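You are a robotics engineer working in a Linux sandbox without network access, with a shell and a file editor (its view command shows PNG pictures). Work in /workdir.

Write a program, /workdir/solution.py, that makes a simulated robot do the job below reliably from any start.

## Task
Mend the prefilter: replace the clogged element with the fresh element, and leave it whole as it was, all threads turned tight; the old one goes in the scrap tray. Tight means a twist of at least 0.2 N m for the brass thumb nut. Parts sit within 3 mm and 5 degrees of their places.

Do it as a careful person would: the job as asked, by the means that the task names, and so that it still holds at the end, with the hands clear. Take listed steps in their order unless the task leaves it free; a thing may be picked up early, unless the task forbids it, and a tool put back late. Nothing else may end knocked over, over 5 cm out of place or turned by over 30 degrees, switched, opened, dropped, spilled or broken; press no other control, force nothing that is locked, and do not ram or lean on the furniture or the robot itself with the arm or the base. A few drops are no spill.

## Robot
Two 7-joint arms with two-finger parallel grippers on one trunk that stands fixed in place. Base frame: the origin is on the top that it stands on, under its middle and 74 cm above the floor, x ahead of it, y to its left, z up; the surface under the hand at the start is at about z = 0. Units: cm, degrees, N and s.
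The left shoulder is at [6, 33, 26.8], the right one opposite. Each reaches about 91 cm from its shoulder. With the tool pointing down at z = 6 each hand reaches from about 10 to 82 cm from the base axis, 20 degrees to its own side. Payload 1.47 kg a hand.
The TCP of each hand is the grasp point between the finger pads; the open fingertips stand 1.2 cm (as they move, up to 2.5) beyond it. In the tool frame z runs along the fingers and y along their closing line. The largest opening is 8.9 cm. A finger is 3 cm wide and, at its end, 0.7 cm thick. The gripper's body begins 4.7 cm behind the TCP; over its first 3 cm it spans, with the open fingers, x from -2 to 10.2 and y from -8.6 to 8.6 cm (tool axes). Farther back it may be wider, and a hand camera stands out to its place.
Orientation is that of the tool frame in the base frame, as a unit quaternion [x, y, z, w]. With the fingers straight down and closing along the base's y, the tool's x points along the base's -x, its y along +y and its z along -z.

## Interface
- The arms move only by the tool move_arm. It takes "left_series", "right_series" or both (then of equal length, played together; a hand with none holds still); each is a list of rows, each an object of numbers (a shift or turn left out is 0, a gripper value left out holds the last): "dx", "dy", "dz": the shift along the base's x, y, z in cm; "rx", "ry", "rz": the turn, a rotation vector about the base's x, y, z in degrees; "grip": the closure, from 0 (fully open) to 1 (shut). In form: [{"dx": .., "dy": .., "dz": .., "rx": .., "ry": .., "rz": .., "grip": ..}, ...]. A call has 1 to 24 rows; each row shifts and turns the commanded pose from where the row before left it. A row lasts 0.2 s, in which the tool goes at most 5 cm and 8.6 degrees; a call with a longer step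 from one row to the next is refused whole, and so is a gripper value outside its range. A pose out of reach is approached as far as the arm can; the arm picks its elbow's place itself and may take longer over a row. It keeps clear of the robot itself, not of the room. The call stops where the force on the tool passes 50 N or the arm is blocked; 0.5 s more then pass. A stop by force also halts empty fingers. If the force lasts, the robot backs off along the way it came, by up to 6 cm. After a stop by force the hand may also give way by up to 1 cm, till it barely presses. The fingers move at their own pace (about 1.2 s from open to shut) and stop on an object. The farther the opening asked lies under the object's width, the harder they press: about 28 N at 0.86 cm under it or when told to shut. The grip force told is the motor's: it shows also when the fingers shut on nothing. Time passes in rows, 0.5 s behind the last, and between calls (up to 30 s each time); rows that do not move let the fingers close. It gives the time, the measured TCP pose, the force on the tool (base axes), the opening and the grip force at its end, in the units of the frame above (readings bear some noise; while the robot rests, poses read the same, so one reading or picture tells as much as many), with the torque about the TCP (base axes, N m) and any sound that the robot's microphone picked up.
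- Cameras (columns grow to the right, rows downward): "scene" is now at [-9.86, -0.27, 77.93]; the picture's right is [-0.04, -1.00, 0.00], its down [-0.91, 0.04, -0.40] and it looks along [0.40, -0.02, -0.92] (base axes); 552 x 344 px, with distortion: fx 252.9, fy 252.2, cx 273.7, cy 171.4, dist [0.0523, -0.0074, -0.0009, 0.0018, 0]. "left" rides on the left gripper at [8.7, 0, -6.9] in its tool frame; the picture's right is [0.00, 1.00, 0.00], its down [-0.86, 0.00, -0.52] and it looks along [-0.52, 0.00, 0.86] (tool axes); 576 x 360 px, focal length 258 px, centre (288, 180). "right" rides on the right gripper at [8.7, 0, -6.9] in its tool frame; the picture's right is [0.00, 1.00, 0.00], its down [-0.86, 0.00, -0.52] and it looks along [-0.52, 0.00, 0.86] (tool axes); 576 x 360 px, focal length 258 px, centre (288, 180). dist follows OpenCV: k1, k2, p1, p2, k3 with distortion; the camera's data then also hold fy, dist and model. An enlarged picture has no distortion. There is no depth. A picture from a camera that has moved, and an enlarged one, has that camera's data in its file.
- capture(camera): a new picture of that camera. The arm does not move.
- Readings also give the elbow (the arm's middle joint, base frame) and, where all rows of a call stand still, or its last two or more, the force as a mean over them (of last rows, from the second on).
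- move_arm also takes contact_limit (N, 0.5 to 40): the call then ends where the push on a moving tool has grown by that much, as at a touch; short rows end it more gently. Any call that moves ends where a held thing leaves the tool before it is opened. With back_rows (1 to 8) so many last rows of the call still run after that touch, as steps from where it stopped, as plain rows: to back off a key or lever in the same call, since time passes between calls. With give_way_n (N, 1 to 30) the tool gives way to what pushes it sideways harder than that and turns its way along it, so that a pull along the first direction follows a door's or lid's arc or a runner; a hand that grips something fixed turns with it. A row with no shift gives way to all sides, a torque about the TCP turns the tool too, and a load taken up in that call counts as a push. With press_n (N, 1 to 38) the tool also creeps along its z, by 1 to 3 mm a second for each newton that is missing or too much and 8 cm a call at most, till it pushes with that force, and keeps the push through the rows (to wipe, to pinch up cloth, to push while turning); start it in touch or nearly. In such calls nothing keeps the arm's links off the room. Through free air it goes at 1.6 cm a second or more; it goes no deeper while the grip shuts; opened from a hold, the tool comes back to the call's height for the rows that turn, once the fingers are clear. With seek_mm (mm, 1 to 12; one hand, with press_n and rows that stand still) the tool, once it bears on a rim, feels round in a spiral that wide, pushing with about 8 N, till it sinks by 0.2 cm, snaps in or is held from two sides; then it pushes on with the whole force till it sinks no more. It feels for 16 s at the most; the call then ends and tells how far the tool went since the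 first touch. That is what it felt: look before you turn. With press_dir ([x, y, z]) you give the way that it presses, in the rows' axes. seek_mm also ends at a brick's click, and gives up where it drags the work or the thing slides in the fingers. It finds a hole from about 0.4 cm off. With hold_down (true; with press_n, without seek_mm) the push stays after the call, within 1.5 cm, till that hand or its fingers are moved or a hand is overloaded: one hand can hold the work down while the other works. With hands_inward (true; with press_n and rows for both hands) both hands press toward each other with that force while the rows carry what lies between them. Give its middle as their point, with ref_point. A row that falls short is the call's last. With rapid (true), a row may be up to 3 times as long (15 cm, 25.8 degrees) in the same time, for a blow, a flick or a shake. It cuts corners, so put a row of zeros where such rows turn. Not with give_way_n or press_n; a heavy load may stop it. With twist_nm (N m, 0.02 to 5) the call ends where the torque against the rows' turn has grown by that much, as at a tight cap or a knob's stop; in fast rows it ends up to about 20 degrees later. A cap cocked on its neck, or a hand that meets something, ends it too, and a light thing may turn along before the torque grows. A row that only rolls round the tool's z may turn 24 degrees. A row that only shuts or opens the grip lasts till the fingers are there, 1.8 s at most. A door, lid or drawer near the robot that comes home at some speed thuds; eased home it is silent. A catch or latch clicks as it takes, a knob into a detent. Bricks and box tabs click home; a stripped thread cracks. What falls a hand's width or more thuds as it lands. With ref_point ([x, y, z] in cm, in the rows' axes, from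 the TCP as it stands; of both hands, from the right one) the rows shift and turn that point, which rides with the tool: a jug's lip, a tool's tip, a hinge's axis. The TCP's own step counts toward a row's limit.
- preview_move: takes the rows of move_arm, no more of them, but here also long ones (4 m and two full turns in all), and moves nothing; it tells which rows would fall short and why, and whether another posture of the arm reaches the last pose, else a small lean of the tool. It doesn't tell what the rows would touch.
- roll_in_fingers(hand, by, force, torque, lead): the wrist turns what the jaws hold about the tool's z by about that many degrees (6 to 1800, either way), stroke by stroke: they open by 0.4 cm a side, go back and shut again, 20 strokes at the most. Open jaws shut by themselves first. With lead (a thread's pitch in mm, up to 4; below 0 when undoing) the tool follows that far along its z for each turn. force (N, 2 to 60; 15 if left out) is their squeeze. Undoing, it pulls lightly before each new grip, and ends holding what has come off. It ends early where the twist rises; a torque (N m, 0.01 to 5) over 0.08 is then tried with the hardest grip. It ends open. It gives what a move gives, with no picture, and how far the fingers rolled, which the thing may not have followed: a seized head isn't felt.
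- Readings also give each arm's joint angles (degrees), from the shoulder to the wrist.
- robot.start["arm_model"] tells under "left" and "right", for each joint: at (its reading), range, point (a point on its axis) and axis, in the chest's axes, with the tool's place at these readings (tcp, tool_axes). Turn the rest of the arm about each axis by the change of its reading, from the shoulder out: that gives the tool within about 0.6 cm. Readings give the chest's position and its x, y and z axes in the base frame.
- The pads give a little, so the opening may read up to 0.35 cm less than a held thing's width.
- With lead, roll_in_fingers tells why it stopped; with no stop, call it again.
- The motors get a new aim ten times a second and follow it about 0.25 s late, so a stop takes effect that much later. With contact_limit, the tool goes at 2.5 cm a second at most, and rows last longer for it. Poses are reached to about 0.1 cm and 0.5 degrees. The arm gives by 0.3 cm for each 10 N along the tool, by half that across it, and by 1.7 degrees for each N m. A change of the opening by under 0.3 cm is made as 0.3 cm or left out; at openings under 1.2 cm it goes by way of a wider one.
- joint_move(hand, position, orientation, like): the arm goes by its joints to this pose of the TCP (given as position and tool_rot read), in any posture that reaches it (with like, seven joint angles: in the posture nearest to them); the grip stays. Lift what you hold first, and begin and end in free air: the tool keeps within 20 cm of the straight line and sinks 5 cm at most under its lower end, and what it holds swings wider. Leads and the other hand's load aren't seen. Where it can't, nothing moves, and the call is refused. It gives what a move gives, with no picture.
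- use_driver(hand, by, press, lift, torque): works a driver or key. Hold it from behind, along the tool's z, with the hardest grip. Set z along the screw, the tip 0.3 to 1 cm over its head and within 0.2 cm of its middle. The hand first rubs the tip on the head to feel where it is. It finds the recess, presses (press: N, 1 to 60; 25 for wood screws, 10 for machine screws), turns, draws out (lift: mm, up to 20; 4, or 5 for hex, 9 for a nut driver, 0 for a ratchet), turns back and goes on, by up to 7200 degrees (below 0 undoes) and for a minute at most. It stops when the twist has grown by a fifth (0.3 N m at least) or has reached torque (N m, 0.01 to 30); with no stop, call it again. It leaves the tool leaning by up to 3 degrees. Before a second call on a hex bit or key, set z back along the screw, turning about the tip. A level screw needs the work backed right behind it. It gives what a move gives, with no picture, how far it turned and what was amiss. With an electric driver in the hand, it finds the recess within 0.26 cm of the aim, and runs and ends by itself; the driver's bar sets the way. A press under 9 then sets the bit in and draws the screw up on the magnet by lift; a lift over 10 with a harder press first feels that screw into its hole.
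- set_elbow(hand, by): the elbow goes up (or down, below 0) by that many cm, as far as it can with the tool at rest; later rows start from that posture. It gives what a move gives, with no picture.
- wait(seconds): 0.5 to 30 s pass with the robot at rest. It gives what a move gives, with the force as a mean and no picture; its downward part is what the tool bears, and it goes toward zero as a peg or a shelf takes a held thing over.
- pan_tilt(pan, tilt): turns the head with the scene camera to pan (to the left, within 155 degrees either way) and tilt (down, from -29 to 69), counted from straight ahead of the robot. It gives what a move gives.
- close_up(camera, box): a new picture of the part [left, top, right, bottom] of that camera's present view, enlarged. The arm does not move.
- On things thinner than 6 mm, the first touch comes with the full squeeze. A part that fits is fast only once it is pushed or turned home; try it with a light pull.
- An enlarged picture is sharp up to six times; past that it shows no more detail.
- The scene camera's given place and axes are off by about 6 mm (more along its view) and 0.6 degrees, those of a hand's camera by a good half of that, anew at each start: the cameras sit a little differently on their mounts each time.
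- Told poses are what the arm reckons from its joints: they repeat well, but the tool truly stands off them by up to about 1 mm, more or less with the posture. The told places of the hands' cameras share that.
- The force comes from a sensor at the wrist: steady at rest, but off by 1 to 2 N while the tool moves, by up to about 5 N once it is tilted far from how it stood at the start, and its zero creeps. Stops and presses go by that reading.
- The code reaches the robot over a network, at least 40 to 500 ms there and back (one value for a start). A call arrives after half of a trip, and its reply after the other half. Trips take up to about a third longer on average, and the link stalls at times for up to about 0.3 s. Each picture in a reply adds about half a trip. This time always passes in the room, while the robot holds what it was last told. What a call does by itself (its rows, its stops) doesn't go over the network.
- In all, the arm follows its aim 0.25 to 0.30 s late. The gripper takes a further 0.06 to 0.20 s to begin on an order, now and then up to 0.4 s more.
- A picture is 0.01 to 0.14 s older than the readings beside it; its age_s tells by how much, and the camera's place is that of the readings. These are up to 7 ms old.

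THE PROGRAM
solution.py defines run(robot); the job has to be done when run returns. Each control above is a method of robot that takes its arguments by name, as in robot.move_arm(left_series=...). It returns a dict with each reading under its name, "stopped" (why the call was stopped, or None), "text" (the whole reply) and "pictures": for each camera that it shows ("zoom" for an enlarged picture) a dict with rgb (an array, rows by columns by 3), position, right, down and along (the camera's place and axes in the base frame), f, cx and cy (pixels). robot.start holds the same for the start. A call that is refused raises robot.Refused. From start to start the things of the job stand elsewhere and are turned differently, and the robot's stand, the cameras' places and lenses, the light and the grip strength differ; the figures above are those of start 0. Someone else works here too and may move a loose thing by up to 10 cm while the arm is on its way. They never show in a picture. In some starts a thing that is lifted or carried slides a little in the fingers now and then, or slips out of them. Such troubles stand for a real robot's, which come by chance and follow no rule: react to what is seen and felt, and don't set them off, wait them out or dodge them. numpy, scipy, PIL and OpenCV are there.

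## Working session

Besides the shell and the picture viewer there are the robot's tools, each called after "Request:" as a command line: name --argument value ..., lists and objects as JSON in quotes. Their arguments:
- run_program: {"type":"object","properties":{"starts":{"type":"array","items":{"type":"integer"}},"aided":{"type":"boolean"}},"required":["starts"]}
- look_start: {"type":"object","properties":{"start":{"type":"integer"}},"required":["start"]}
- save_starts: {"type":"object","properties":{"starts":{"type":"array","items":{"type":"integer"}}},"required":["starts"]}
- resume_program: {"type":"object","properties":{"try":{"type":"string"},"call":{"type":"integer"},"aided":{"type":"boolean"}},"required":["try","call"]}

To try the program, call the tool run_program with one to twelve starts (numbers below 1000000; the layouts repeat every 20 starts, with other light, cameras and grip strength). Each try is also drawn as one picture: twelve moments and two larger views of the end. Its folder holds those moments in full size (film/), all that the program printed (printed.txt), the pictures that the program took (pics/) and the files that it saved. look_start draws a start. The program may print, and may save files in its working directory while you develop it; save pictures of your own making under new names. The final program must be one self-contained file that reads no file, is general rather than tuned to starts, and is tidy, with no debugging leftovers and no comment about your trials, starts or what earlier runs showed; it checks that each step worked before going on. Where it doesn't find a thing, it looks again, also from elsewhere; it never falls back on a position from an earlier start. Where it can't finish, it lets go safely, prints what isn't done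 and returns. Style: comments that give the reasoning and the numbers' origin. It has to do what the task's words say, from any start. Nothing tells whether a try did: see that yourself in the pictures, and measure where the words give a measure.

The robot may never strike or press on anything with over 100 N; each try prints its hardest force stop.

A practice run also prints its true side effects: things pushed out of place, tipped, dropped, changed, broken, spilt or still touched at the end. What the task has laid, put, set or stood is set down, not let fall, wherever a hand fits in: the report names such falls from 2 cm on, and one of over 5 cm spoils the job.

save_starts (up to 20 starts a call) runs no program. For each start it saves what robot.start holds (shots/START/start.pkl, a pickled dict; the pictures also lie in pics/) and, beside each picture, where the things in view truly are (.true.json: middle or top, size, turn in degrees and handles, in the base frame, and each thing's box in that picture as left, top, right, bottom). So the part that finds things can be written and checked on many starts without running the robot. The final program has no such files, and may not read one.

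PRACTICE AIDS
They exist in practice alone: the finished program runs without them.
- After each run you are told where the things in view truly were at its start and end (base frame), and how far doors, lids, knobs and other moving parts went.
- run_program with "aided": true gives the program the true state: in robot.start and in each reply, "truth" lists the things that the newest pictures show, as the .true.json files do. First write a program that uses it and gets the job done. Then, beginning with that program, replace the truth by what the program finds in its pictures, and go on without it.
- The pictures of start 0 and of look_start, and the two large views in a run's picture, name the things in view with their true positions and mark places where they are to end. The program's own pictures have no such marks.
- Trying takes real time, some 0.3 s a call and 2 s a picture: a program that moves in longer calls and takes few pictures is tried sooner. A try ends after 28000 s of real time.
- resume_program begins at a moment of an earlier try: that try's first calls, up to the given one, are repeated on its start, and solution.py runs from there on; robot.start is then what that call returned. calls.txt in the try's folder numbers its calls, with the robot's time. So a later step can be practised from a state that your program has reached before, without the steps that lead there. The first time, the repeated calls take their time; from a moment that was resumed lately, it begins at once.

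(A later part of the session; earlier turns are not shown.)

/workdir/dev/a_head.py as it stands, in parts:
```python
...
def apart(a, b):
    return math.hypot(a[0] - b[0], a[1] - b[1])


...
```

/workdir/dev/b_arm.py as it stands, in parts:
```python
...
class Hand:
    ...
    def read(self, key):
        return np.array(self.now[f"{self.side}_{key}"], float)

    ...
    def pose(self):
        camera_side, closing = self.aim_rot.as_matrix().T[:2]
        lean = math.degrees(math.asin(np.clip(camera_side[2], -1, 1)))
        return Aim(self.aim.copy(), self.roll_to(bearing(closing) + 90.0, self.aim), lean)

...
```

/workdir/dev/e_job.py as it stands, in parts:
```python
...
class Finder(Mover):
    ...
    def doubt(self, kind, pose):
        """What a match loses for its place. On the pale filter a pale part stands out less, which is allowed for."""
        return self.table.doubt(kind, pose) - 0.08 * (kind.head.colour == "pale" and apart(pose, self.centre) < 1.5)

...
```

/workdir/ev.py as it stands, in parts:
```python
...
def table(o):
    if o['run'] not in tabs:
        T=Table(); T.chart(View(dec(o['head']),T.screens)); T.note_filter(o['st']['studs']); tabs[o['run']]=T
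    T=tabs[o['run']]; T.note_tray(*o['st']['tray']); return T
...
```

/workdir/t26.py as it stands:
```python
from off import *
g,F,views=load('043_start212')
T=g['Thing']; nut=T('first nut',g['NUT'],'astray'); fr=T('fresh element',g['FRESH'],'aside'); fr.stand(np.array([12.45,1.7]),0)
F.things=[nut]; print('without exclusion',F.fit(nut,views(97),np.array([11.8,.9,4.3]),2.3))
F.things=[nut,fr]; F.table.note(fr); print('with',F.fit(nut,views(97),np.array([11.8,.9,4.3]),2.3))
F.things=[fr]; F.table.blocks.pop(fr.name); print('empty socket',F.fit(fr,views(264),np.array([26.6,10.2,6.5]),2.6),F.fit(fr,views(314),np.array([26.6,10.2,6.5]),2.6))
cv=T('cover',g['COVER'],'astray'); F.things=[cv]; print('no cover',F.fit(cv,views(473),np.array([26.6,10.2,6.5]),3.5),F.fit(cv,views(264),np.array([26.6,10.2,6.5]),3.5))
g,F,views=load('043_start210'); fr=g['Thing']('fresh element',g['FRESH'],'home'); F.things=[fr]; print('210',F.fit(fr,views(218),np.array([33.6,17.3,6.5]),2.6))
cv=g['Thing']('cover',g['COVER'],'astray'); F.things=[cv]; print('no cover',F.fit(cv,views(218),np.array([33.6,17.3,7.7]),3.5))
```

```bash
cd /workdir && sed -n 1,430p dev/e_job.py
```

```text
# ---------------------------------------------------------------- getting about

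class Grip(NamedTuple):
    """How a thing is taken. With a `turn` the hand leans back by that much before it sets the thing down."""
    aim: Aim
    width: float
    soft: bool
    turn: float = 0.0
    square: bool = False    # upright, from above and on its middle: fit for putting it into the filter

    opening = property(lambda self: self.width + 1.8)

    def resembles(self, other):
        roll, lean = abs(self.aim.phi - other.aim.phi), abs(self.aim.lean - other.aim.lean)
        return self.width == other.width and roll < 35 and lean < 30


class Mover:
    """Moves the working hand, and what it holds, over the table without touching anything."""

    RIGHT_ASIDE = np.array([30.0, -14.0, 42.0])     # out of the head camera's view of the table
    # The left arm rests swung round to the back; it gets there high and clear of the table's things.
    LEFT_WAY = [Aim(np.array([36.0, 48.0, 36.0]), 27.0), Aim(np.array([11.0, 82.0, 32.0]), 85.0),
                Aim(np.array([-22.0, 78.0, 32.0]), 122.0)]

    def __init__(self, robot):
        self.robot, self.table = robot, Table()
        self.left, self.right = (Hand(robot, side, self.table.wall_gaps) for side in ("left", "right"))
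        self.hand, self.load, self.grip = self.right, None, None

    def shape(self, opening, lean):
        """Points on the hand and its load, in the tool frame."""
        cargo = [self.grip.aim.local(self.load.hull())] if self.load else []
        return np.vstack([hand_shape(opening, lean), *cargo])

    def rolls(self, xy, angle=0.0, every=15):
        """The values of phi that the wrist allows at xy, at steps from a bearing."""
        rolls = [self.hand.roll_to(angle + turn, xy) for turn in range(0, 360, every)]
        return [phi for phi in rolls if abs(phi - self.hand.outward(xy)) <= WRIST_RANGE + 12]

    def strain(self, aim, shape, but=(), hand=None):
        """A cost for a pose: the room that it lacks of 3 cm, and how near it takes the arm to its limits.

        A touch counts more, most of all one of the gripper's body: a fingertip that lands early may still grip.
        """
        hand = hand or self.hand
        stretch = max(0.0, apart(aim.carry([0, 0, -WRIST_BACK]), SHOULDER[hand.side]) - 65.0)
        roll, gaps = abs(aim.phi - hand.outward(aim.pos)), self.table.gaps(aim.carry(shape), but)
        spins = aim.lean > FAR_LEAN and 1 < roll < 40   # the wrist passes its dead centre well only in the arm's plane
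        room = max(0.0, 3.0 - gaps.min()) + max(0.0, -gaps.min()) + 3.0 * max(0.0, 0.3 - gaps[shape[:, 2] < 0].min())
        wrist = 0.002 * roll + 0.1 * max(0.0, roll - WRIST_RANGE + 5)
        return room + wrist + 10.0 * (spins or hand.cramped(aim)) + 0.3 * stretch

    def route(self, entry, goal):
        """Poses that lead up and across to over `entry`, if the arm can follow them and go on to the goal."""
        hand, table, start = self.hand, self.table, self.hand.pose
        shape = self.shape(max(hand.width, 6.6), max(start.lean, goal.lean))
        to_wall = min(1.0, table.wall_gaps(start.carry(shape)).min() - 0.1)
        detour = Aim(at(Table.MIDDLE, 0), hand.outward(Table.MIDDLE))
        for via in ([], [entry._replace(pos=start.pos)], [start._replace(pos=entry.pos)], [detour]):
            way = [start, *via, entry]
            passed = [a.toward(b, share).at_height(0) for a, b in zip(way, way[1:]) for share in np.linspace(0, 1, 16)]
            swept = np.vstack([aim.carry(shape) for aim in passed])
            z = CRUISE - FINGER_TIP - swept[:, 2].min()
            while table.room(swept + [0, 0, z], ("mast", "shoulders", "walls")) < 1.0:  # the arm minds the robot itself
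                z += 2.0
            way = [aim.at_height(max(z, aim.pos[2])) for aim in way]
            passed = [aim.at_height(z) for aim in passed[1:]] + [entry, goal]
            if (all(abs(aim.phi - hand.outward(aim.pos)) < WRIST_RANGE + 12 for aim in via)
                    and not any(hand.cramped(aim) for aim in passed)
                    and table.wall_gaps(swept).min() > to_wall and hand.reaches([*way, entry, goal])):
                return way
        return None

    def go_over(self, goals, opening=None, backs=(0.0,)):
        """Go to over the first goal in reach, or over a pose that far back along the tool; gives its number.

        The hand travels upright to a goal with a far lean, and takes up the lean by the joints.
        """
        hand = self.hand
        if hand.pose.lean > FAR_LEAN:
            self.straighten()
        for (index, goal), back in itertools.product(enumerate(goals[:30]), backs):
            entry = goal.backed(back)
            if goal.lean > FAR_LEAN:
                descent, start = [*map(entry.at_height, np.linspace(HIGH, entry.pos[2], 5)), goal], hand.upright(entry)
                way = not any(map(hand.cramped, descent)) and hand.posture(*descent) and self.route(start, start)
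            else:
                way = self.route(entry, goal)
            if way:
                LOG("go_over", index, goal, "z", way[-1].pos[2], len(way))
                hand.move(way[0])
                for aim in way[1:]:
                    hand.move(aim, opening)
                if abs(hand.joints[4]) > 10 and abs(hand.pose.lean) < 5:    # the elbow has swung out sideways
                    hand.raise_elbow()
                if goal.lean > FAR_LEAN:
                    hand.repose(entry.at_height(HIGH))
                return index
        raise OutOfReach("the place is out of reach")

    def straighten(self):
        """After a lean, rise and bring the arm back to its usual posture."""
        hand = self.hand
        hand.feel(at(hand.aim, max(hand.aim[2], 12.0)), 10.0, 2.0)
        hand.head_for(hand.pose.at_height(max(hand.aim[2], HIGH)))
        hand.repose(hand.upright(hand.pose))

    def lower(self, pos):
        if self.hand.feel(pos, 8.0, 2.0):
            raise Trouble("something is in the hand's way")

    def rise_clear(self):
        """Rise over everything. At the end of its reach the hand must first come in."""
        hand, height = self.hand, max(LEAFLET_TOP + 9.5, self.hand.aim[2])
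        if not hand.reaches([hand.pose.at_height(height)]):
            inside = Table.MIDDLE if hand is self.right else Table.MIDDLE + [0, 18]
            with contextlib.suppress(OutOfReach):
                self.go_over([Aim(at(inside, z), hand.outward(inside)) for z in (height, hand.aim[2], CRUISE)])
        hand.head_for(hand.pose.at_height(height))

    def rest_left(self, phi):
        self.left.move(self.LEFT_WAY[0]._replace(phi=phi))
        for aim in self.LEFT_WAY[1:]:
            self.left.repose(aim)
        self.hand = self.right

    def unwind_left(self):
        """Rest the left arm from its first pose, rolling its wrist away from the nearer stop."""
        self.rest_left(self.left.pose.phi + (-70 if self.left.joints[6] > 0 else 90))

    def stand_aside(self):
        """Both arms out of the head camera's view, the right one in its usual posture."""
        aside = Aim(self.RIGHT_ASIDE, self.right.outward(self.RIGHT_ASIDE))
        if self.hand is self.left:
            self.rise_clear()
            self.rest_left(self.LEFT_WAY[0].phi)
        if np.linalg.norm(self.right.aim - aside.pos) > 1:
            self.rise_clear()
            self.right.head_for(aside)
            self.right.repose(aside)

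    def use(self, hand):
        if hand is not self.hand and not self.load:
            self.stand_aside()
            self.hand = hand
            for aim in self.LEFT_WAY[1::-1] if hand is self.left else []:
                hand.repose(aim)

    def choose_hand(self, xy, slack=0.0, other=False):
        """Go on with the hand that reaches a place better, or with the `other` one if it is not far behind."""
        lead = self.right.awkward(xy, slack) - self.left.awkward(xy, slack)
        self.use(self.left if (lead > 0) != (other and abs(lead) < 8.0) else self.right)


# ---------------------------------------------------------------- finding things

class Finder(Mover):
    """Measures the filter and the tray, and finds the loose parts wherever and however they lie."""

    def __init__(self, robot):
        super().__init__(robot)
        self.head, self.first_view = HeadCamera(robot, self.table.screens), None
        self.cameras = {hand: HandCamera(robot, hand, self.table.screens) for hand in (self.left, self.right)}
        self.nuts = [Thing(f"{which} nut", NUT, "home") for which in ("first", "second")]
        self.cover, self.old = Thing("cover", COVER, "home"), Thing("clogged element", CLOGGED, "home")
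        self.fresh = Thing("fresh element", FRESH, "aside")
        self.things = [*self.nuts, self.cover, self.old, self.fresh]
        self.studs, self.attempt = None, 0

    camera = property(lambda self: self.cameras[self.hand])
    centre = property(lambda self: np.mean(self.studs, 0))
    axis = property(lambda self: bearing(self.studs[1] - self.studs[0]))
    tray = property(lambda self: self.table.blocks["tray"][0])

    def viewpoints(self, point, z, back):
        """Costs and poses for looking at a point. The camera looks inward, so the hand best stands `back` from it."""
        self.choose_hand(point, slack=8.0)
        shape, options = hand_shape(self.hand.width), []
        for phi in self.rolls(point, 7 * self.attempt, 20):
            for shift in itertools.product((back, 12.0, -3.0), (0.0, -8.0, 8.0)):
                aim = Aim(at(point[:2] + np.array(shift) @ axes(phi), z), phi)
                hidden = self.table.room(np.linspace(point, aim.carry(CAMERA), 12)[1:], ("walls", "studs")) < 0
                options.append((self.strain(aim, shape) + 0.07 * apart(shift, (back, 0)) + 0.5 * hidden, aim))
        return options

    def look_round(self, xy):
        """A wide picture of a place from 26 cm up, with the square to search in it; none where no hand gets there."""
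        try:
            self.go_over(cheapest(self.viewpoints(at(xy, 3.0), 26.0, 8.0)))
        except OutOfReach:
            return
        yield self.camera.look(at(xy, 0), 19.0), xy, 14.0

    def outlooks(self, near=None):
        """Pictures to search, each with the middle and half side of its square: by the head, then by a hand."""
        if near is not None:
            yield from self.look_round(near)
        self.stand_aside()
        yield self.head.look(at(Table.MIDDLE, 0), 28.0), Table.MIDDLE, 26.0
        for shift in sorted(itertools.product((13, -13, 39), (13, -13, 39, -39)), key=np.linalg.norm):
            xy = Table.MIDDLE + shift
            if self.table.edge_gaps(xy) > -4.0 and not all(hand.awkward(xy, 8.0) for hand in self.cameras):
                yield from self.look_round(xy)

    def changes(self, colour):
        """The head's pictures of the places where it sees this colour and did not see it at first."""
        self.stand_aside()
        now, before = (Plan(view, Table.MIDDLE, 1.5, 60.0, 0.3) for view in (self.head.look(), self.first_view))
        gain = cv2.GaussianBlur(now.maps[colour] - cv2.dilate(before.maps[colour], np.ones((3, 3))), (0, 0), 1.5)
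        count, labels = cv2.connectedComponents(np.uint8((gain > 0.4) & (self.table.edge_gaps(now.points) > -3.0)))
        patches = sorted((now.points[labels == label] for label in range(1, count)), key=len, reverse=True)
        for point in (patch.mean(0) for patch in patches[:8] if len(patch) > 8):    # a quarter of a nut's outline
            yield self.head.look(point, 12.0), point[:2], 5.0

    def survey(self):
        """Chart the table and find the filter by its two nuts, then the tray and the fresh element."""
        self.stand_aside()
        self.robot.pan_tilt(pan=8, tilt=62)
        wide = self.head.look()
        self.table.chart(wide)
        rough = next((pair for outlook in self.outlooks() for pair in find_nut_pairs(*outlook)), None)
        if rough is None:
            raise Lost("the filter is not in sight")
        self.measure_studs(rough)
        shift = at(self.centre - np.mean(rough, 0), 0)   # the hand's camera now tells how far the head's is off
        self.head.shift += shift
        self.first_view = wide.placed(wide.origin + shift, wide.axes)
        self.table.chart(self.first_view)
        self.table.note_filter(self.studs)
        for nut, stud in zip(self.nuts, self.studs):
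            nut.stand(stud, BAR_TOP)
        for thing in (self.cover, self.old):
            thing.stand(self.centre, SOCKET_FLOOR, self.axis - 90)
        for thing in self.things[:-1]:
            self.table.note(thing)
        self.search_tray()
        poses = (pose for outlook in self.outlooks() for _, pose in self.guesses(self.fresh, *outlook))
        self.fresh.pose = next(poses, None)
        if self.fresh.pose is None:
            raise Lost("the fresh element is not in sight")
        self.table.note(self.fresh)
        LOG("survey", self.centre, self.axis, self.tray, self.fresh.pose, shift)

    def measure_studs(self, studs):
        """The parts fit with 1 mm of play, so the studs and the camera's mount are measured from many rolls."""
        self.stand_aside()
        hand, camera, centre, sightings = self.hand, self.camera, np.mean(studs, 0), []
        outward = hand.outward(centre)

        def sight(index, half):
            view = camera.look(at(studs[index], NUT_TOP), NUT.head.radius + half + 0.4)
            for disc in find_discs(view, studs[index], half, NUT_TOP, NUT.head.radius, 0.55)[:1]:
                sightings.append((index, hand.pos, hand.rot, view.axes @ (at(disc.xy, NUT_TOP) - view.origin)))

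        hand.move(Aim(at(centre, 36), outward + 60), OPEN)
        hand.move(hand.pose.at_height(24))
        hand.repose(Aim(hand.aim, outward + 60))
        for turn in (60, -30):
            hand.move(Aim(hand.aim, outward + turn))
            sight(0, 3.0)
            sight(1, 3.0)
        if {s[0] for s in sightings} != {0, 1}:
            raise Trouble("the nuts are not where the head saw them")
        studs, miss = camera.calibrate(sightings, studs)
        for index, turns in enumerate([(-55, 25, 105), (105, 25, -55)]):
            for turn in turns:
                hand.move(Aim(at(studs[index], 18.0), outward + turn))
                sight(index, 0.8)
        self.studs, miss = camera.calibrate(sightings, studs)
        LOG("studs", self.studs, miss, len(sightings), camera.mount, apart(*self.studs))
        if len(sightings) < 7 or miss > 0.12 or abs(apart(*self.studs) - STUD_SPAN) > 0.25:
            raise Trouble("the sightings of the nuts disagree")

    def search_tray(self, last=None):
        """Note where the tray is; it is looked for round its last place first."""
        for view, xy, half in self.outlooks(last):
            found = find_tray(view, xy, half + 8)
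            if found:
                LOG("tray", found)
                return self.table.note_tray(*found)
        raise Lost("the tray is not in sight")

    def unclaimed(self, thing, view, pose):
        """Whether no other part is known to show at this pose; the cover is too unlike the rest to matter."""
        others = [other for other in self.things if other is not thing and other.pose is not None
                  and other.place != "astray" and COVER not in (thing.kind, other.kind)]
        return all(apart(pose, view.cast(other.point(share * other.kind.height), pose[2])) > 1.5
                   for other in others for share in (0.0, 0.5, 1.0))

    def doubt(self, kind, pose):
        """What a match loses for its place. On the pale filter a pale part stands out less, which is allowed for."""
        return self.table.doubt(kind, pose) - 0.08 * (kind.head.colour == "pale" and apart(pose, self.centre) < 1.5)

    def guesses(self, thing, view, xy, half):
        """Scored poses of the thing that this picture suggests and that no other thing explains, the best first."""
        kind = thing.kind
        found = guess_poses(view, kind, xy, half, 0.0, kind.rests + kind.leans * (self.attempt > 0))
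        if apart(xy, self.centre) < half + 9:
            found += [guess for floor, reach, tilts in kind.perches
                      for guess in guess_poses(view, kind, self.centre, reach, floor, tilts)]
        found = [(score - self.doubt(kind, pose), pose) for score, pose in found if self.unclaimed(thing, view, pose)]
        LOG("  guesses", thing.name, xy, half, [(s, p[:5].round(1)) for s, p in sorted(found, key=lambda f: -f[0])[:3]])
        return sorted((guess for guess in found if guess[0] > -0.2), key=lambda guess: -guess[0])

    def leads(self, thing):
        """Poses worth a close look: its last one, then what has changed on the table, then any likeness."""
        tried = [thing.pose]
        yield thing.pose
        if thing.kind is NUT and apart(thing.xy, self.centre) < STUD_SPAN:  # back on its stud, it shows as no change
            stud = min(self.studs, key=lambda xy: apart(xy, thing.xy))
            yield np.r_[stud, STUD_TOP, 0.0, 0.0, 0.0]
        searches = ([outlook] for outlook in self.outlooks(thing.xy))
        for outlooks in itertools.chain([self.changes(thing.kind.head.colour)], searches):
            guesses, spent = [guess for outlook in outlooks for guess in self.guesses(thing, *outlook)], len(tried)
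            for score, pose in sorted(guesses, key=lambda guess: -guess[0]):
                if score > -0.14 and len(tried) < spent + 2 and all(apart(pose, other) > 2.5 for other in tried):
                    tried.append(pose)
                    yield pose

    def examine(self, thing, lead):
        """Look at a place from two sides, best 20 cm apart; gives the best score and pose for the thing there."""
        kind, views, half = thing.kind, [], 2.0 + 0.2 * thing.kind.size
        costs, aims = zip(*self.viewpoints(lead[:3], CRUISE + 0.6 * (kind.size - NUT.size), 4.0))
        eyes = np.array([aim.carry(CAMERA) for aim in aims])
        pairs = np.add.outer(costs, costs) + 0.15 * np.maximum(20 - np.linalg.norm(eyes[:, None] - eyes, axis=-1), 0)
        order = np.argsort(pairs.min(1) + [1e-5 * abs(aim.phi - self.hand.pose.phi) for aim in aims])
        for _ in range(2):
            try:
                order = np.argsort(pairs[order[self.go_over([aims[k] for k in order])]])
            except OutOfReach:
                return -1.0, lead
            views.append(self.camera.look(lead[:3], half + 1.1 * kind.size + 1.0))
            if kind.head.colour == "yellow":    # the leaflet's white margin cannot pass for it, but it may lie there
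                views[-1].screens = []
        return self.fit(thing, views, lead, half)

    def fit(self, thing, views, lead, half):
        """The best score and pose within `half` of a lead: each view's guesses are fitted to both views."""
        fits = []
        for order in (views, views[::-1]):
            guesses = self.guesses(thing, order[0], lead[:2], half)
            near = [pose for _, pose in guesses if apart(pose, lead) < half + 4]
            fits += [refine_pose(order, thing.kind, pose, self.doubt) for pose in near[:4]]
        fits = [fit for fit in fits if any(self.unclaimed(thing, view, fit[1]) for view in views)]
        score, pose = max(fits, key=lambda fit: fit[0], default=(-1.0, lead))
        LOG("examine", thing.name, getattr(self, "hand", None) and self.hand.side, score, pose, TRUTH(thing, pose), [(s, round(p[4])) for s, p in sorted(fits, key=lambda f: -f[0])[1:]])
        return score, pose

    def locate(self, thing):
        """A true match mostly scores 0.1 to 0.35 over chance; a lesser one counts only if none is better."""
        self.table.blocks.pop(thing.name, None)
        best = (-1.0, None)
        for count, lead in enumerate(self.leads(thing)):
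            fit = self.examine(thing, lead)
            if fit[0] > -0.05 and apart(fit[1], lead) > 1.5:    # at the window's edge only a part may have matched
                fit = max(fit, self.examine(thing, fit[1]), key=lambda fit: fit[0])
            best = max(best, fit, key=lambda fit: fit[0])
            if best[0] > max(0.1 - 0.025 * count, 0.02):
                break
        if best[0] < 0:
            raise Lost(f"the {thing.name} is not in sight")
        pose = thing.pose = best[1]
        # On the bare table a thing can only rest in a few ways, which is surer than the fit.
        hull, tilt = thing.hull(), thing.kind.nearest_rest(pose[4])
        alone = self.table.room(hull * [1, 1, 0], ("walls",)) > 0.3
        if alone or (abs(pose[2] - thing.kind.level(tilt)) < 0.5 and abs(pose[4] - tilt) < 12):
            thing.stand(pose, 0.0, pose[3], tilt)
        self.table.note(thing)


# ---------------------------------------------------------------- taking and putting

class Handler(Finder):
    """Picks parts up, stands fallen ones up again, sets them down and fits them."""

    # For each way of resting: the hand's lean as it grips, and its turn. At -33 degrees the camera is 1.4 cm
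    # over the table, and at 62 the gripper's body is as near to it. What stands on its head is first laid down.
    RIGHTING = {50: [(-15, 50)], 90: [(-33, 90)], 130: [(-22, 40)], 180: [(-33, 90), (-15, 77)]}
    BACK = 5.5      # this far back along the tool, the fingers are clear of any of the parts

    def __init__(self, robot):
        super().__init__(robot)
        self.blocked = []   # spots where a thing could not be put down, or stood up

    def holds(self, thing, righting):
        """All ways to take the thing, each with a cost. Those that only carry it into the open cost more."""
        kind, (angle, tilt), right = thing.kind, thing.pose[3:5], self.hand is self.right
        top, floor = thing.point(kind.height), max(thing.hull()[:, 2].min(), 0.0)
        symmetric = kind.round and (thing.upright or tilt == 180)
        carrying = 2.3 if thing.place == "aside" else 1.5   # what was put aside lies in the open already

        def around(point, phi, lean, aside=0.0):
            """The aim whose pads get round this point, while the fingertips stay 0.2 cm over the floor."""
            cos, sin = abs(unit(lean))
            aim = Aim(Aim(point, phi, lean).carry([aside, 0, 0]), phi, lean)
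            depth = max(0.8, (floor + 0.2 + FINGER_TIP * cos + FINGER_HALF_WIDTH * sin - aim.pos[2]) / cos)
            return [aim.backed(depth)] if depth < FINGER_TIP + 0.05 else []

        if thing.upright:
            square = right and (thing.place == "home" or (floor < 0.01 and tilt == 0))
            for phi in self.rolls(top, angle + 90, 15 if kind.round else 180):
                yield 0.0, Grip(Aim(top + [0, 0, kind.above], phi), 2 * kind.head.radius, kind.head.soft, square=square)
                if not (kind.round or square):      # a cover that hangs askew is held more surely by its bowl
                    yield -0.3, Grip(Aim(thing.point(kind.body.high), phi), 2 * kind.body.radius, kind.body.soft)
        if not kind.round and 60 < tilt < 115:      # the lying cover can also be pinched by an end of its bar
            bar = kind.head
            for phi, end in itertools.product(self.rolls(top, angle + 90, 180), (-4.3, 4.3)):
                point = kind.placed([0, end, (bar.low + bar.high) / 2], thing.pose)
                yield from ((2.5, Grip(aim, bar.high - bar.low, False)) for aim in around(point, phi, 0))
        for phi in self.rolls(top, angle, 15 if symmetric or kind is NUT else 90 if kind.round else 180):
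            off = 0.0 if symmetric else abs(wrap(phi - angle))
            skew = min(off, 180 - off)
            endwise = kind is not NUT and skew > 45
            point = thing.point(kind.height / 2 if endwise else kind.waist)
            grip = Grip(None, kind.height if endwise else 2 * kind.body.radius, kind.body.soft)
            ways = list(itertools.product((0, -25, 25, 45), [0], (0.0, -1.0, 1.0) if kind.round else [0.0]))
            if righting and right and (off < 1 or (tilt == 180 and skew < 1)):
                ways += [(lean, turn, 0.0) for lean, turn in self.RIGHTING.get(tilt, [])]
            for lean, turn, aside in ways:
                if not kind.round and abs(wrap(lean + (tilt if off < 90 else -tilt))) < 55:     # the bar is in the way
                    continue
                cost = 0.0 if turn else carrying + 0.01 * abs(lean) + 0.3 * (skew > 1) + 0.5 * abs(aside)
                yield from ((cost, grip._replace(aim=aim, turn=turn)) for aim in around(point, phi, lean, aside))

    def grips(self, thing, righting):
        """The ways to take the thing, the best first; those like one that has just failed come later."""
        options = [(cost + self.strain(grip.aim, hand_shape(grip.opening, grip.aim.lean), (thing.name, "tray"))
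                    + sum(map(grip.resembles, thing.misses)), grip)
```

```bash
cd /workdir && sed -n 431,860p dev/e_job.py
```

```text
                   for cost, grip in self.holds(thing, righting)]
        LOG("  grips", [(c, round(g.aim.phi - self.hand.outward(thing.xy)), g.aim.lean, g.turn) for c, g in sorted(options, key=lambda o: o[0])[:4]])
        if not options:
            raise OutOfReach(f"there is no way to grip the {thing.name}")
        return cheapest(options)

    def centred(self, thing, grip):
        """The grip on an upright thing, corrected by a last, close look at its top."""
        kind, top, phi = thing.kind, thing.point(thing.kind.height), grip.aim.phi
        found = []
        for end in [0] if kind.round else [-STUD_SPAN / 2, STUD_SPAN / 2]:
            guess, radius = top[:2] + end * unit(phi), kind.head.radius if kind.round else HOLE_RADIUS
            view = self.camera.look(at(guess, top[2]), radius + 1.2)
            found += find_discs(view, guess, 0.8, top[2], radius, 0.5, 0.12 if kind.round else 0.2)[:1]
        LOG("centred", thing.name, top, found)
        if len(found) < 2 - kind.round:
            raise Trouble(f"the {thing.name} is no longer where it was seen")
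        if not kind.round:
            phi += wrap(bearing(found[1].xy - found[0].xy) - phi)
        thing.stand(np.mean([disc.xy for disc in found], 0), 0.0, phi - 90)
        return grip._replace(aim=Aim(at(thing.xy, grip.aim.pos[2]), phi))

    def hold(self, thing, grip):
        """Note that the fingers have the thing, if their opening shows it."""
        hand = self.hand
        if not max(0.7, (grip.width - 0.3) * grip.soft) < hand.width < grip.width + 0.45:
            raise Trouble(f"the fingers missed the {thing.name}")
        hand.held, thing.misses = hand.width, []
        self.load, self.grip = thing, grip._replace(square=grip.square and abs(hand.width - grip.width) < 0.3)
        self.table.blocks.pop(thing.name, None)

    def take(self, thing, righting):
        """Grip the thing and lift it clear; with `righting`, best in a way that lets a fallen one be stood up."""
        measured = thing.place == "home"
        self.choose_hand(thing.xy, other=self.attempt % 4 == 3 and bool(thing.misses) and not measured)
        hand, grips = self.hand, self.grips(thing, righting)
        thing.misses.append(grips[0])
        grip = grips[self.go_over([g.aim for g in grips], grips[0].opening + 1.0, (self.BACK, 12.0))]
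        thing.misses[-1], thing.place = grip, "astray" if measured else thing.place
        nearer = 1.0 * (grip.square and thing.kind is COVER)    # from there the camera sees both its holes
        self.lower(grip.aim.backed(self.BACK - nearer).pos)
        if grip.square and not measured:
            grip = self.centred(thing, grip)
        hand.move(grip.aim.backed(np.linalg.norm(hand.aim - grip.aim.pos)), grip.opening)
        if grip.square:
            self.lower(grip.aim.backed(3.0).pos)
            hand.settle(grip.aim.backed(3.0))
        if hand.feel(grip.aim.pos, 6.0, 0.35):
            # Next to the plate a fingertip comes to rest on it, up to 1 cm early; the pads still reach the thing.
            if np.linalg.norm(hand.pos - grip.aim.pos) > 1.0:
                raise Trouble("something is in the fingers' way")
            hand.play([{"dz": 0.2}])
            grip = grip._replace(aim=hand.pose, turn=0.0, square=False)
        hand.grip(grip.width - 0.56 if grip.soft else 0.0)     # 16 N on the pleats, else all 28 N
        LOG("grip", thing.name, hand.width, hand.force, grip.square, grip.turn, hand.joints.round())
        self.hold(thing, grip)
        if hand.feel(hand.aim + [0, 0, 3.5], 12.0):
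            self.let_go("astray")
            raise Trouble(f"the {thing.name} is caught")

    def drag(self, nut):
        """Draw a nut out of a corner that has no room for the fingers, with their shut tips on its top.

        They press with just 3 N, since the tray that it may lie in comes along at twice that.
        """
        self.choose_hand(nut.xy)
        hand, but, steps = self.hand, (nut.name, "tray"), np.array([[1.0], [2.0], [3.0]])
        way = max((at(unit(angle), 0) for angle in range(0, 360, 15)),
                  key=lambda way: self.table.gaps(at(nut.xy, 0) + steps * way, but).sum())
        start = at(nut.xy, nut.hull()[:, 2].max() + FINGER_TIP) + 0.8 * way     # the tips keep off a rim beside it
        aims = cheapest((self.strain(Aim(start, phi), hand_shape(0.0), but), Aim(start, phi))
                        for phi in self.rolls(start, bearing(way), 45))
        self.go_over(aims, 0.0)
        self.lower(start + [0, 0, 1.2])
        if hand.feel(start - [0, 0, 0.8], 2.0, 0.2):
            hand.play([as_row(0.3 * way)] * 10, press_n=3)
        LOG("drag", nut.xy, way, hand.pos - start, hand.force)
        hand.feel(hand.aim + [0, 0, self.BACK], 10.0, 2.0)
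        hand.grip(OPEN)

    def let_go(self, place):
        hand, thing, self.load = self.hand, self.load, None
        thing.place = place
        self.table.note(thing)
        hand.grip(self.grip.opening)
        hand.feel(hand.pose.backed(self.BACK).pos, 10.0, 2.0)

    def put_down(self, spots, floor, place, sways=(0,)):
        """Set the load down at the spot, and with the roll and extra lean, for which the costs are least."""
        hand, thing, grip, kind = self.hand, self.load, self.grip, self.load.kind
        tilt = kind.nearest_rest(thing.pose[4] - grip.turn)
        heading = 0.0 if grip.turn else thing.pose[3] - grip.aim.phi    # of its tilt, from the hand's phi
        middle, empty, options = grip.aim.local(thing.pose[:3]), hand_shape(grip.opening), []
        for sway, (cost, xy) in itertools.product(sways, spots):
            lean = grip.aim.lean + grip.turn + sway
            shape = self.shape(grip.opening, lean)
            for phi in self.rolls(xy, hand.outward(xy)):
                aim = Aim(np.zeros(3), phi, lean)
                aim = aim._replace(pos=at(xy - aim.carry(middle)[:2], floor - aim.carry(shape)[:, 2].min()))
                total = cost + 0.15 * abs(sway) + self.strain(aim, shape, ("tray",))
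                if tilt and place == "aside":       # it should lie so that the next grip can stand it up
                    righting = Aim(at(xy, 3.0), self.right.roll_to(phi + heading, xy), -33.0)
                    total += 1.5 * self.strain(righting, empty, hand=self.right)
                options.append((total, aim))
        aims = cheapest(options)
        self.blocked.append(aims[0].carry(middle)[:2])      # till it has worked
        aim = aims[self.go_over(aims)]
        self.blocked[-1] = aim.carry(middle)[:2]
        slack = 1.3 if grip.square else 3.0     # after a rough grip it may hang lower than reckoned
        if hand.feel(aim.pos + [0, 0, slack + 0.3], 8.0, 2.0) or not hand.feel(aim.pos - [0, 0, 1.3], 3.0, 0.2):
            raise Trouble("the table is not where it was expected")
        LOG("put_down", thing.name, hand.side, aim.carry(middle), hand.pos[2] - aim.pos[2], aim.phi - hand.outward(aim.pos), aim.lean, hand.joints.round(), min(o[0] for o in options))
        thing.stand(self.blocked.pop(), floor, aim.phi + heading, tilt)
        self.let_go(place)
        if aim.lean:
            self.straighten()

    def park(self):
        """Put the load aside on the table; the left hand keeps clear of the waiting right one."""
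        avoid = [(xy, 10.0) for xy in self.blocked[-3:]] + [(self.RIGHT_ASIDE[:2], 19.0)] * (self.hand is self.left)
        self.put_down(self.table.free_spots(self.load, avoid, self.right.awkward), 0.0, "aside")

    def insert(self, xy, foot, rolls, entry, slack):
        """Lower the load from `entry` cm over its seat till it touches within `slack` of it; gives that height.

        The play is only about 0.12 cm, so where it lands on a rim the places around are tried. They lie
        mostly along the fingers' width, since the grip centres a thing the other way.
        """
        hand, kind, shape = self.hand, self.load.kind, hand_shape(self.grip.opening)
        seat = at(xy, foot + kind.height + kind.above)
        aims = cheapest((self.strain(Aim(seat, phi), shape, ("filter",)), Aim(seat, phi)) for phi in rolls)
        aim = aims[self.go_over(aims)]
        for peck in [(0, 0), (0.17, 0), (-0.17, 0), (0, 0.15), (0, -0.15), (0.34, 0), (-0.34, 0)]:
            over = Aim(seat + at(np.array(peck) @ axes(aim.phi), entry), aim.phi)
            self.lower(over.pos)
            hand.settle(over)
            touched = hand.feel(at(hand.aim, seat[2] - 0.8), 5.0, 0.2)
            LOG("insert", self.load.name, peck, touched, hand.pos[2] - seat[2], hand.force)
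            if touched and hand.pos[2] < seat[2] + slack:
                return hand.pos[2] - seat[2]
            hand.feel(at(hand.aim, over.pos[2]), 15.0)
        raise Trouble(f"the {self.load.name} does not go in")


# ---------------------------------------------------------------- the nuts

class Threader(Handler):
    """Turns the thumb nuts, stroke by stroke, with the wrist following the thread."""

    NUT_OPENING = 3.6
    LEAD = PITCH * STROKE / 360     # how far one stroke moves a nut
    SEATED = 0.25                   # within the 3 mm asked for; the cover rocks by 1 mm between the nuts

    def __init__(self, robot):
        super().__init__(robot)
        self.seats = {}     # for each stud, what the camera reads for the height of a tight nut

    def first_roll(self, stud):
        """The phi from which an undoing stroke on this stud has most room."""
        shape, pos = hand_shape(self.NUT_OPENING), at(self.studs[stud], NUT_TOP + NUT.above)
        but = ("studs", *(thing.name for thing in self.things))
        starts = self.hand.outward(pos) + np.arange(-WRIST_RANGE, WRIST_RANGE - STROKE + 1, 7.0)
        return min(starts, key=lambda phi: max(self.strain(Aim(pos, phi + turn), shape, but)
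                                               for turn in np.linspace(0, STROKE, 9)))

    def come_to_nut(self, stud, phi):
        aim = Aim(at(self.studs[stud], NUT_TOP + NUT.above), phi)
        self.go_over([aim], self.NUT_OPENING)
        self.lower(aim.pos + [0, 0, 2.8])
        if self.hand.feel(aim.pos, 6.0, 0.35):
            raise Trouble("something is in the fingers' way")

    def nut_rise(self, stud):
        """How far the nut between the open fingers stands over its seat, by its rim's shift along the view."""
        xy, guess = self.studs[stud], self.hand.pos[2] - NUT.above + 0.25
        view = self.camera.look(at(xy, guess), 2.6)
        discs = find_discs(view, xy, 0.65, guess, NUT.head.radius, 0.45)    # this leaves the disc's lower rim out
        if not discs:
            raise Trouble("there is no nut on the stud")
        away = xy - view.origin[:2]
        share = (discs[0].xy - view.origin[:2]) @ away / (away @ away)
        top = view.origin[2] - (view.origin[2] - guess) / share
        return top - self.seats.setdefault(stud, top)

    def roll(self, angle, pitch):
        count = max(1, math.ceil(abs(angle) / 23.01))
        return [{"rz": angle / count, "dz": pitch * angle / count / 360}] * count

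    def stroke(self, stud, rise, phi, angle, pitch=PITCH, after=()):
        """Swing the open fingers back to phi, shut them on the nut and turn it."""
        hand, aim = self.hand, Aim(at(self.studs[stud], NUT_TOP + NUT.above + rise), phi)
        back = phi - hand.pose.phi
        if hand.width < self.NUT_OPENING - 0.4 or abs(back) > 2:
            relax = {"dz": float(min(0.0, aim.pos[2] - hand.aim[2]))}
            hand.play([relax, {"grip": closure(self.NUT_OPENING)}, *self.roll(back, 0.0)])
        trim = as_row(aim.pos - hand.pos, aim.rot * hand.rot.inv())
        if hand.play([trim, {"grip": 1.0}, *self.roll(angle, pitch), *after]):
            raise Trouble("the nut could not be turned")
        if abs(hand.width - 2 * NUT.head.radius) > 0.3:
            raise Trouble("the fingers missed the nut")

    def unscrew(self, nut, stud):
        """After each stroke the hand rises 0.3 cm: the thread pulls back with 3 to 7 N, a free nut does not."""
        self.use(self.right)
        hand, phi, nut.place = self.hand, self.first_roll(stud), "astray"
        self.come_to_nut(stud, phi + STROKE)
        rise, unloaded = self.nut_rise(stud), hand.force[2]
        for count in range(24):     # the thread holds for some 14 strokes
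            self.stroke(stud, min(rise + count * self.LEAD, 0.8), phi, STROKE, after=[{"dz": 0.3}, {}, {}, {}])
            if hand.force[2] > unloaded - 2.5 and not hand.feel(at(hand.aim, STUD_TOP + 3.6), 6.0, 0.2):
                LOG("unscrewed", count + 1, rise, hand.width)
                nut.stand(hand.aim, hand.aim[2] - NUT.above - NUT.height)
                return self.hold(nut, Grip(hand.pose, 2 * NUT.head.radius, False, square=True))
        raise Trouble("the nut does not come off")

    def run_down(self, stud):
        """Start the nut in the hand on its stud and turn it down to just over its seat.

        The thread begins 0.65 cm over the seat; a nut that lands on the stud's end stops at 1.0 or more.
        """
        hand, nut, phi = self.hand, self.load, self.first_roll(stud) + STROKE
        self.insert(self.studs[stud], BAR_TOP, [phi], 2.2, 0.88)
        hand.play([{"dz": -0.08}, *self.roll(-STROKE, PITCH)])
        self.load, nut.place = None, "astray"
        nut.stand(self.studs[stud], BAR_TOP)
        before = math.inf
        while True:
            hand.grip(self.NUT_OPENING)
            rise = self.nut_rise(stud)
            LOG("rise", rise)
            if rise < 0.04 or rise > before - 0.04:
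                break
            before, angle = rise, min(360 * (rise - 0.025) / PITCH, 4 * STROKE)
            count = math.ceil(angle / STROKE)
            for k in range(count):
                self.stroke(stud, rise - k * self.LEAD, phi, -angle / count)
        if abs(rise) > self.SEATED:
            raise Trouble("the nut does not run down to its seat")
        nut.place = "home"
        self.table.note(nut)

    def twist(self, stud):
        """Turn the nut on till the pads slip round it; gives the twist that it then bears.

        The twist swings as the pads pass over the knurls, so it is read through one knurl's 30 degrees.
        """
        self.use(self.right)
        hand, phi = self.hand, self.first_roll(stud) + STROKE
        self.come_to_nut(stud, phi)
        zero, twists = hand.read("ft_torque")[2], []
        self.stroke(stud, 0.0, phi, 40 - STROKE, pitch=0.0)
        for _ in range(10):
            hand.play([{"rz": -3.0}])
            twists.append(hand.read("ft_torque")[2] - zero)
        hand.grip(self.NUT_OPENING)
        rise = self.nut_rise(stud)
        LOG("twist", stud, zero, np.array(twists), np.mean(sorted(twists)[-3:]), rise)
        if abs(rise) > self.SEATED:
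            raise Trouble("a nut is not on its seat")
        return float(np.mean(sorted(twists)[-3:]))


# ---------------------------------------------------------------- the job

class Job(Threader):
    """The steps. Each can be repeated after any mishap, since it starts from where its part then is."""

    ATTEMPTS, SEARCHES = 12, 3

    def lift(self, thing, righting=True):
        """Pick the thing up from where it is now: anyone may have moved what is not on the filter."""
        if thing.place != "home":
            if thing.misses and self.tray.gap(at(thing.xy, 0)) < 3.0:   # its fall, or a finger, may have moved the tray
                self.search_tray(self.tray.xy)
            self.locate(thing)
            cornered = thing.pose[2] < 3.0 and self.table.room(thing.hull() * [1, 1, 0], (thing.name, "tray")) < 1.5
            if thing.kind is NUT and cornered and len(thing.misses) > 1:
                self.drag(thing)
                self.locate(thing)
        studs = [k for k, xy in enumerate(self.studs) if apart(thing.xy, xy) < 0.6 and thing.pose[2] > BAR_TOP]
        if thing.kind is NUT and studs:
            self.unscrew(thing, studs[0])
        else:
            self.take(thing, righting)

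    def put_aside(self, thing):
        if thing.place != "aside":
            self.lift(thing)
            self.park()

    def fetch(self, thing, square=True):
        """Get the thing into the right hand. If it stands on its head in a corner, that takes three regrips."""
        for _ in range(5):
            self.lift(thing, square)
            if self.hand is self.right and (self.grip.square or not square):
                return
            if not (thing.upright or self.grip.turn):
                self.blocked.append(thing.xy)
            self.park()
        raise Trouble(f"the {thing.name} does not stand up")

    def in_tray(self, thing):
        hull = thing.hull()
        return self.tray.gap(hull * [1, 1, 0]).max() < 0.3 and hull[:, 2].min() < TRAY_FLOOR + 1.0

    def scrap(self):
        """Set the clogged element down in the tray, unless it is there already, and see that it is inside."""
        old = self.old
        if len(old.misses) > 2 and self.in_tray(old):   # it fell in by itself, and lies where no fingers fit
            old.place = "tray"
        if old.place != "tray":
            self.fetch(old, square=False)
            self.search_tray(self.tray.xy)
            tray = self.tray
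            spots = [(0.3 * math.hypot(*shift), tray.xy + np.array(shift) @ axes(tray.angle))
                     for shift in itertools.product((0, -2, 2, -3.8, 3.8), (0, -2.2, 2.2))]
            self.put_down(spots, TRAY_FLOOR, "tray", (0, -12, -24))    # a leaning hand reaches nearer its shoulder
        self.search_tray(self.tray.xy)
        self.locate(old)
        if not self.in_tray(old):
            old.place = "astray"
            raise Trouble("the clogged element is not inside the tray")

    def check_seat(self, thing, tolerance):
        self.locate(thing)
        off = thing.pose[:3] - at(self.centre, SOCKET_FLOOR + thing.kind.height / 2)
        if abs(off[2]) > tolerance or math.hypot(*off[:2]) > 0.6 or not thing.upright:
            thing.place = "astray"
            raise Trouble(f"the {thing.name} is not on its seat")

    def fit_element(self):
        fresh = self.fresh
        if fresh.place != "home":
            self.fetch(fresh)
            self.insert(self.centre, SOCKET_FLOOR, self.rolls(self.centre), 3.0, 1.1)   # the spigot stands 1.5 cm high
            fresh.stand(self.centre, SOCKET_FLOOR)
            self.let_go("home")
        self.check_seat(fresh, 0.6)

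    def fit_cover(self):
        """On the studs' ends the cover would stop 2.4 cm high, and with its bowl on the socket's lip 0.5 cm."""
        cover = self.cover
        if cover.place == "astray":     # in its fall it may have hit the element
            self.put_aside(cover)
        if self.attempt and cover.place != "home":
            self.fit_element()
        self.fetch(cover)
        high = self.insert(self.centre, SOCKET_FLOOR, self.rolls(self.centre, self.axis, 180), 6.0, 1.3)
        cover.stand(self.centre, SOCKET_FLOOR, self.axis - 90)
        self.let_go("home")
        if high > 0.3:      # it may only have slid in the fingers
            self.check_seat(cover, 0.3)

    def fit_nut(self, stud):
        self.fetch(self.nuts[stud])
        self.run_down(stud)

    def tighten(self):
        """Tightening one nut eases the other, so both are tried in turn till both bear over 0.2 N m."""
        for done in range(6):
            if min([self.twist(stud) for stud in (1, 0)]) > 0.22 and done:
                return
        raise Trouble("the nuts do not get tight")

    def regroup(self):
        """After a mishap: set down what is still held, or else open the fingers and rise."""
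        hand = self.hand
        if self.load and hand.held:
            return self.park()
        if self.load:
            self.load.stand(hand.pos, 0.0)
            self.load.place, self.load = "astray", None
        hand.grip(max(hand.width + 1.0, 4.4))
        if hand.aim[2] < CRUISE:
            hand.feel(hand.pose.backed(self.BACK).pos, 10.0, 2.0)
        if abs(hand.pose.lean) > 5:
            self.straighten()
        if self.attempt > 1:    # whatever keeps going wrong, it may be the arm's posture
            self.stand_aside()

    def persist(self, step):
        """Repeat a step till it works; tells if it has."""
        searches = 0
        for self.attempt in range(self.ATTEMPTS):
            try:
                if self.attempt:
                    self.regroup()
                step()
                return True
            except (Trouble, self.robot.Refused) as trouble:
                LOG("TROUBLE", trouble)
                print(f"Setback: {trouble}")
                searches += isinstance(trouble, Lost)
                if searches == self.SEARCHES:
                    break
        return False

    def do(self):
        """Take the steps in their order, up to one that cannot be done; then let go and clear the table."""
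        steps = {
            "move the left arm away": self.unwind_left,
            "find the filter, the tray and the fresh element": self.survey,
            "take the first nut off": lambda: self.put_aside(self.nuts[0]),
            "take the second nut off": lambda: self.put_aside(self.nuts[1]),
            "take the cover off": lambda: self.put_aside(self.cover),
            "put the clogged element in the tray": self.scrap,
            "fit the fresh element": self.fit_element,
            "fit the cover": self.fit_cover,
            "fit the first nut": lambda: self.fit_nut(0),
            "fit the second nut": lambda: self.fit_nut(1),
            "tighten the nuts": self.tighten,
            "see that the clogged element is still in the tray": self.scrap,
        }
        left = list(steps)
        while left and self.persist(steps[left[0]]):
            MARK(left[0])
            left.pop(0)
        self.persist(self.regroup)
        self.persist(self.stand_aside)
        print("Not done: " + "; ".join(left) + "." if left else "The filter is mended.")


def run(robot):
    Job(robot).do()
```

```bash
cd /workdir && python3 - <<'E'
p='dev/e_job.py'; s=open(p).read()
old='''        return self.table.doubt(kind, pose) - 0.08 * (kind.head.colour == "pale" and apart(pose, self.centre) < 1.5)
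'''
new='''        seated = apart(pose, self.centre) < 1.5 and abs(pose[4]) < 15
        return self.table.doubt(kind, pose) - 0.08 * (seated and kind.head.colour == "pale")
'''
assert old in s
open(p,'w').write(s.replace(old,new))
E
python3 t26.py; cat build.sh; cat dev/inj3.py; ls runs | tail -20
```

```text
without exclusion (-1.0, array([11.8,  0.9,  4.3]))
with (-1.0, array([11.8,  0.9,  4.3]))
empty socket (np.float64(-0.17168016736058667), array([26.89, 12.82,  6.75, -2.9 ,  0.  ,  0.  ])) (np.float64(-0.11351149285530486), array([26.58, 11.58,  6.7 ,  2.9 , -5.79,  0.  ]))
no cover (np.float64(-0.06912918574830876), array([ 27.74,   9.63,   9.65, 111.76,   2.33,   0.  ])) (np.float64(-0.0798701544426089), array([26.54, 11.09,  3.93, 81.65, 92.33, -1.16]))
210 (np.float64(0.138462048828699), array([33.54, 17.26,  6.65,  5.79,  0.  ,  0.  ]))
no cover (np.float64(-0.050449195074756384), array([ 34.11,  16.4 ,   7.81, 111.3 ,   0.  ,   0.  ]))
#!/bin/sh
cat dev/a_head.py dev/b_arm.py dev/c_see.py dev/d_table.py dev/e_job.py $1 dev/z_debug.py > solution.py; python3 -m py_compile solution.py


# ======== fault injection (practice only) ========
import random
_INJ = {"rng": None, "step": 0, "n": 0, "plan": None}
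_play = Hand.play
def _play_inj(self, rows, **options):
    if _INJ["rng"] is None:
        rng = _INJ["rng"] = random.Random(int(self.robot.start["pictures"]["scene"]["rgb"].sum()) + 1)
        _INJ["plan"] = set([rng.choice([5, 6]), 4, 7])
    rng = _INJ["rng"]
    moving = sum(abs(r.get(k, 0)) for r in rows for k in ("dx", "dy", "dz")) > 4
    across = sum(abs(r.get(k, 0)) for r in rows for k in ("dx", "dy")) > 4
    if self.held and _INJ["n"] in _INJ["plan"] and _INJ["step"] < 1 and moving and not options and (across or rng.random() < 0.3):
        _INJ["step"] += 1
        k = rng.randrange(len(rows))
        held, self.held = self.held, None
        rows = [dict(r) for r in rows[:k + 4]]; rows[k]["grip"] = closure(held + 2.5)
        _play(self, rows + [{}] * 3, **options)
        LOG("INJECT", self.pos, self.pose.lean)
        self.held = held
        return _play(self, [{"grip": closure(held - 0.6)}])
    return _play(self, rows, **options)
Hand.play = _play_inj

_go = Mover.go_over
def _go2(self, *a, **k):
    def peek(tag):
        if self.load and self.grip.turn:
            self.robot.capture(camera=self.hand.side); LOG("PEEK", tag, self.hand.pose.lean, self.hand.width, TRUTH(self.load, self.hand.pos), self.hand.pos)
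    peek("lifted"); r = _go(self, *a, **k); peek("over"); return r
Mover.go_over = _go2
_lg = Handler.let_go
def _lg2(self, place):
    if self.grip.turn:
        self.robot.capture(camera=self.hand.side); LOG("PEEK touch", self.hand.pose.lean, self.hand.width, TRUTH(self.load, self.hand.pos), self.hand.pos)
    _lg(self, place)
Handler.let_go = _lg2
038_start109
039_start100
039_start109
041_start100
042_start100
043_start210
043_start211
043_start212
043_start213
043_start214
043_start215
043_start216
043_start217
043_start218
043_start219
043_start220
043_start221
044_start220
045_start216
046_start216
```

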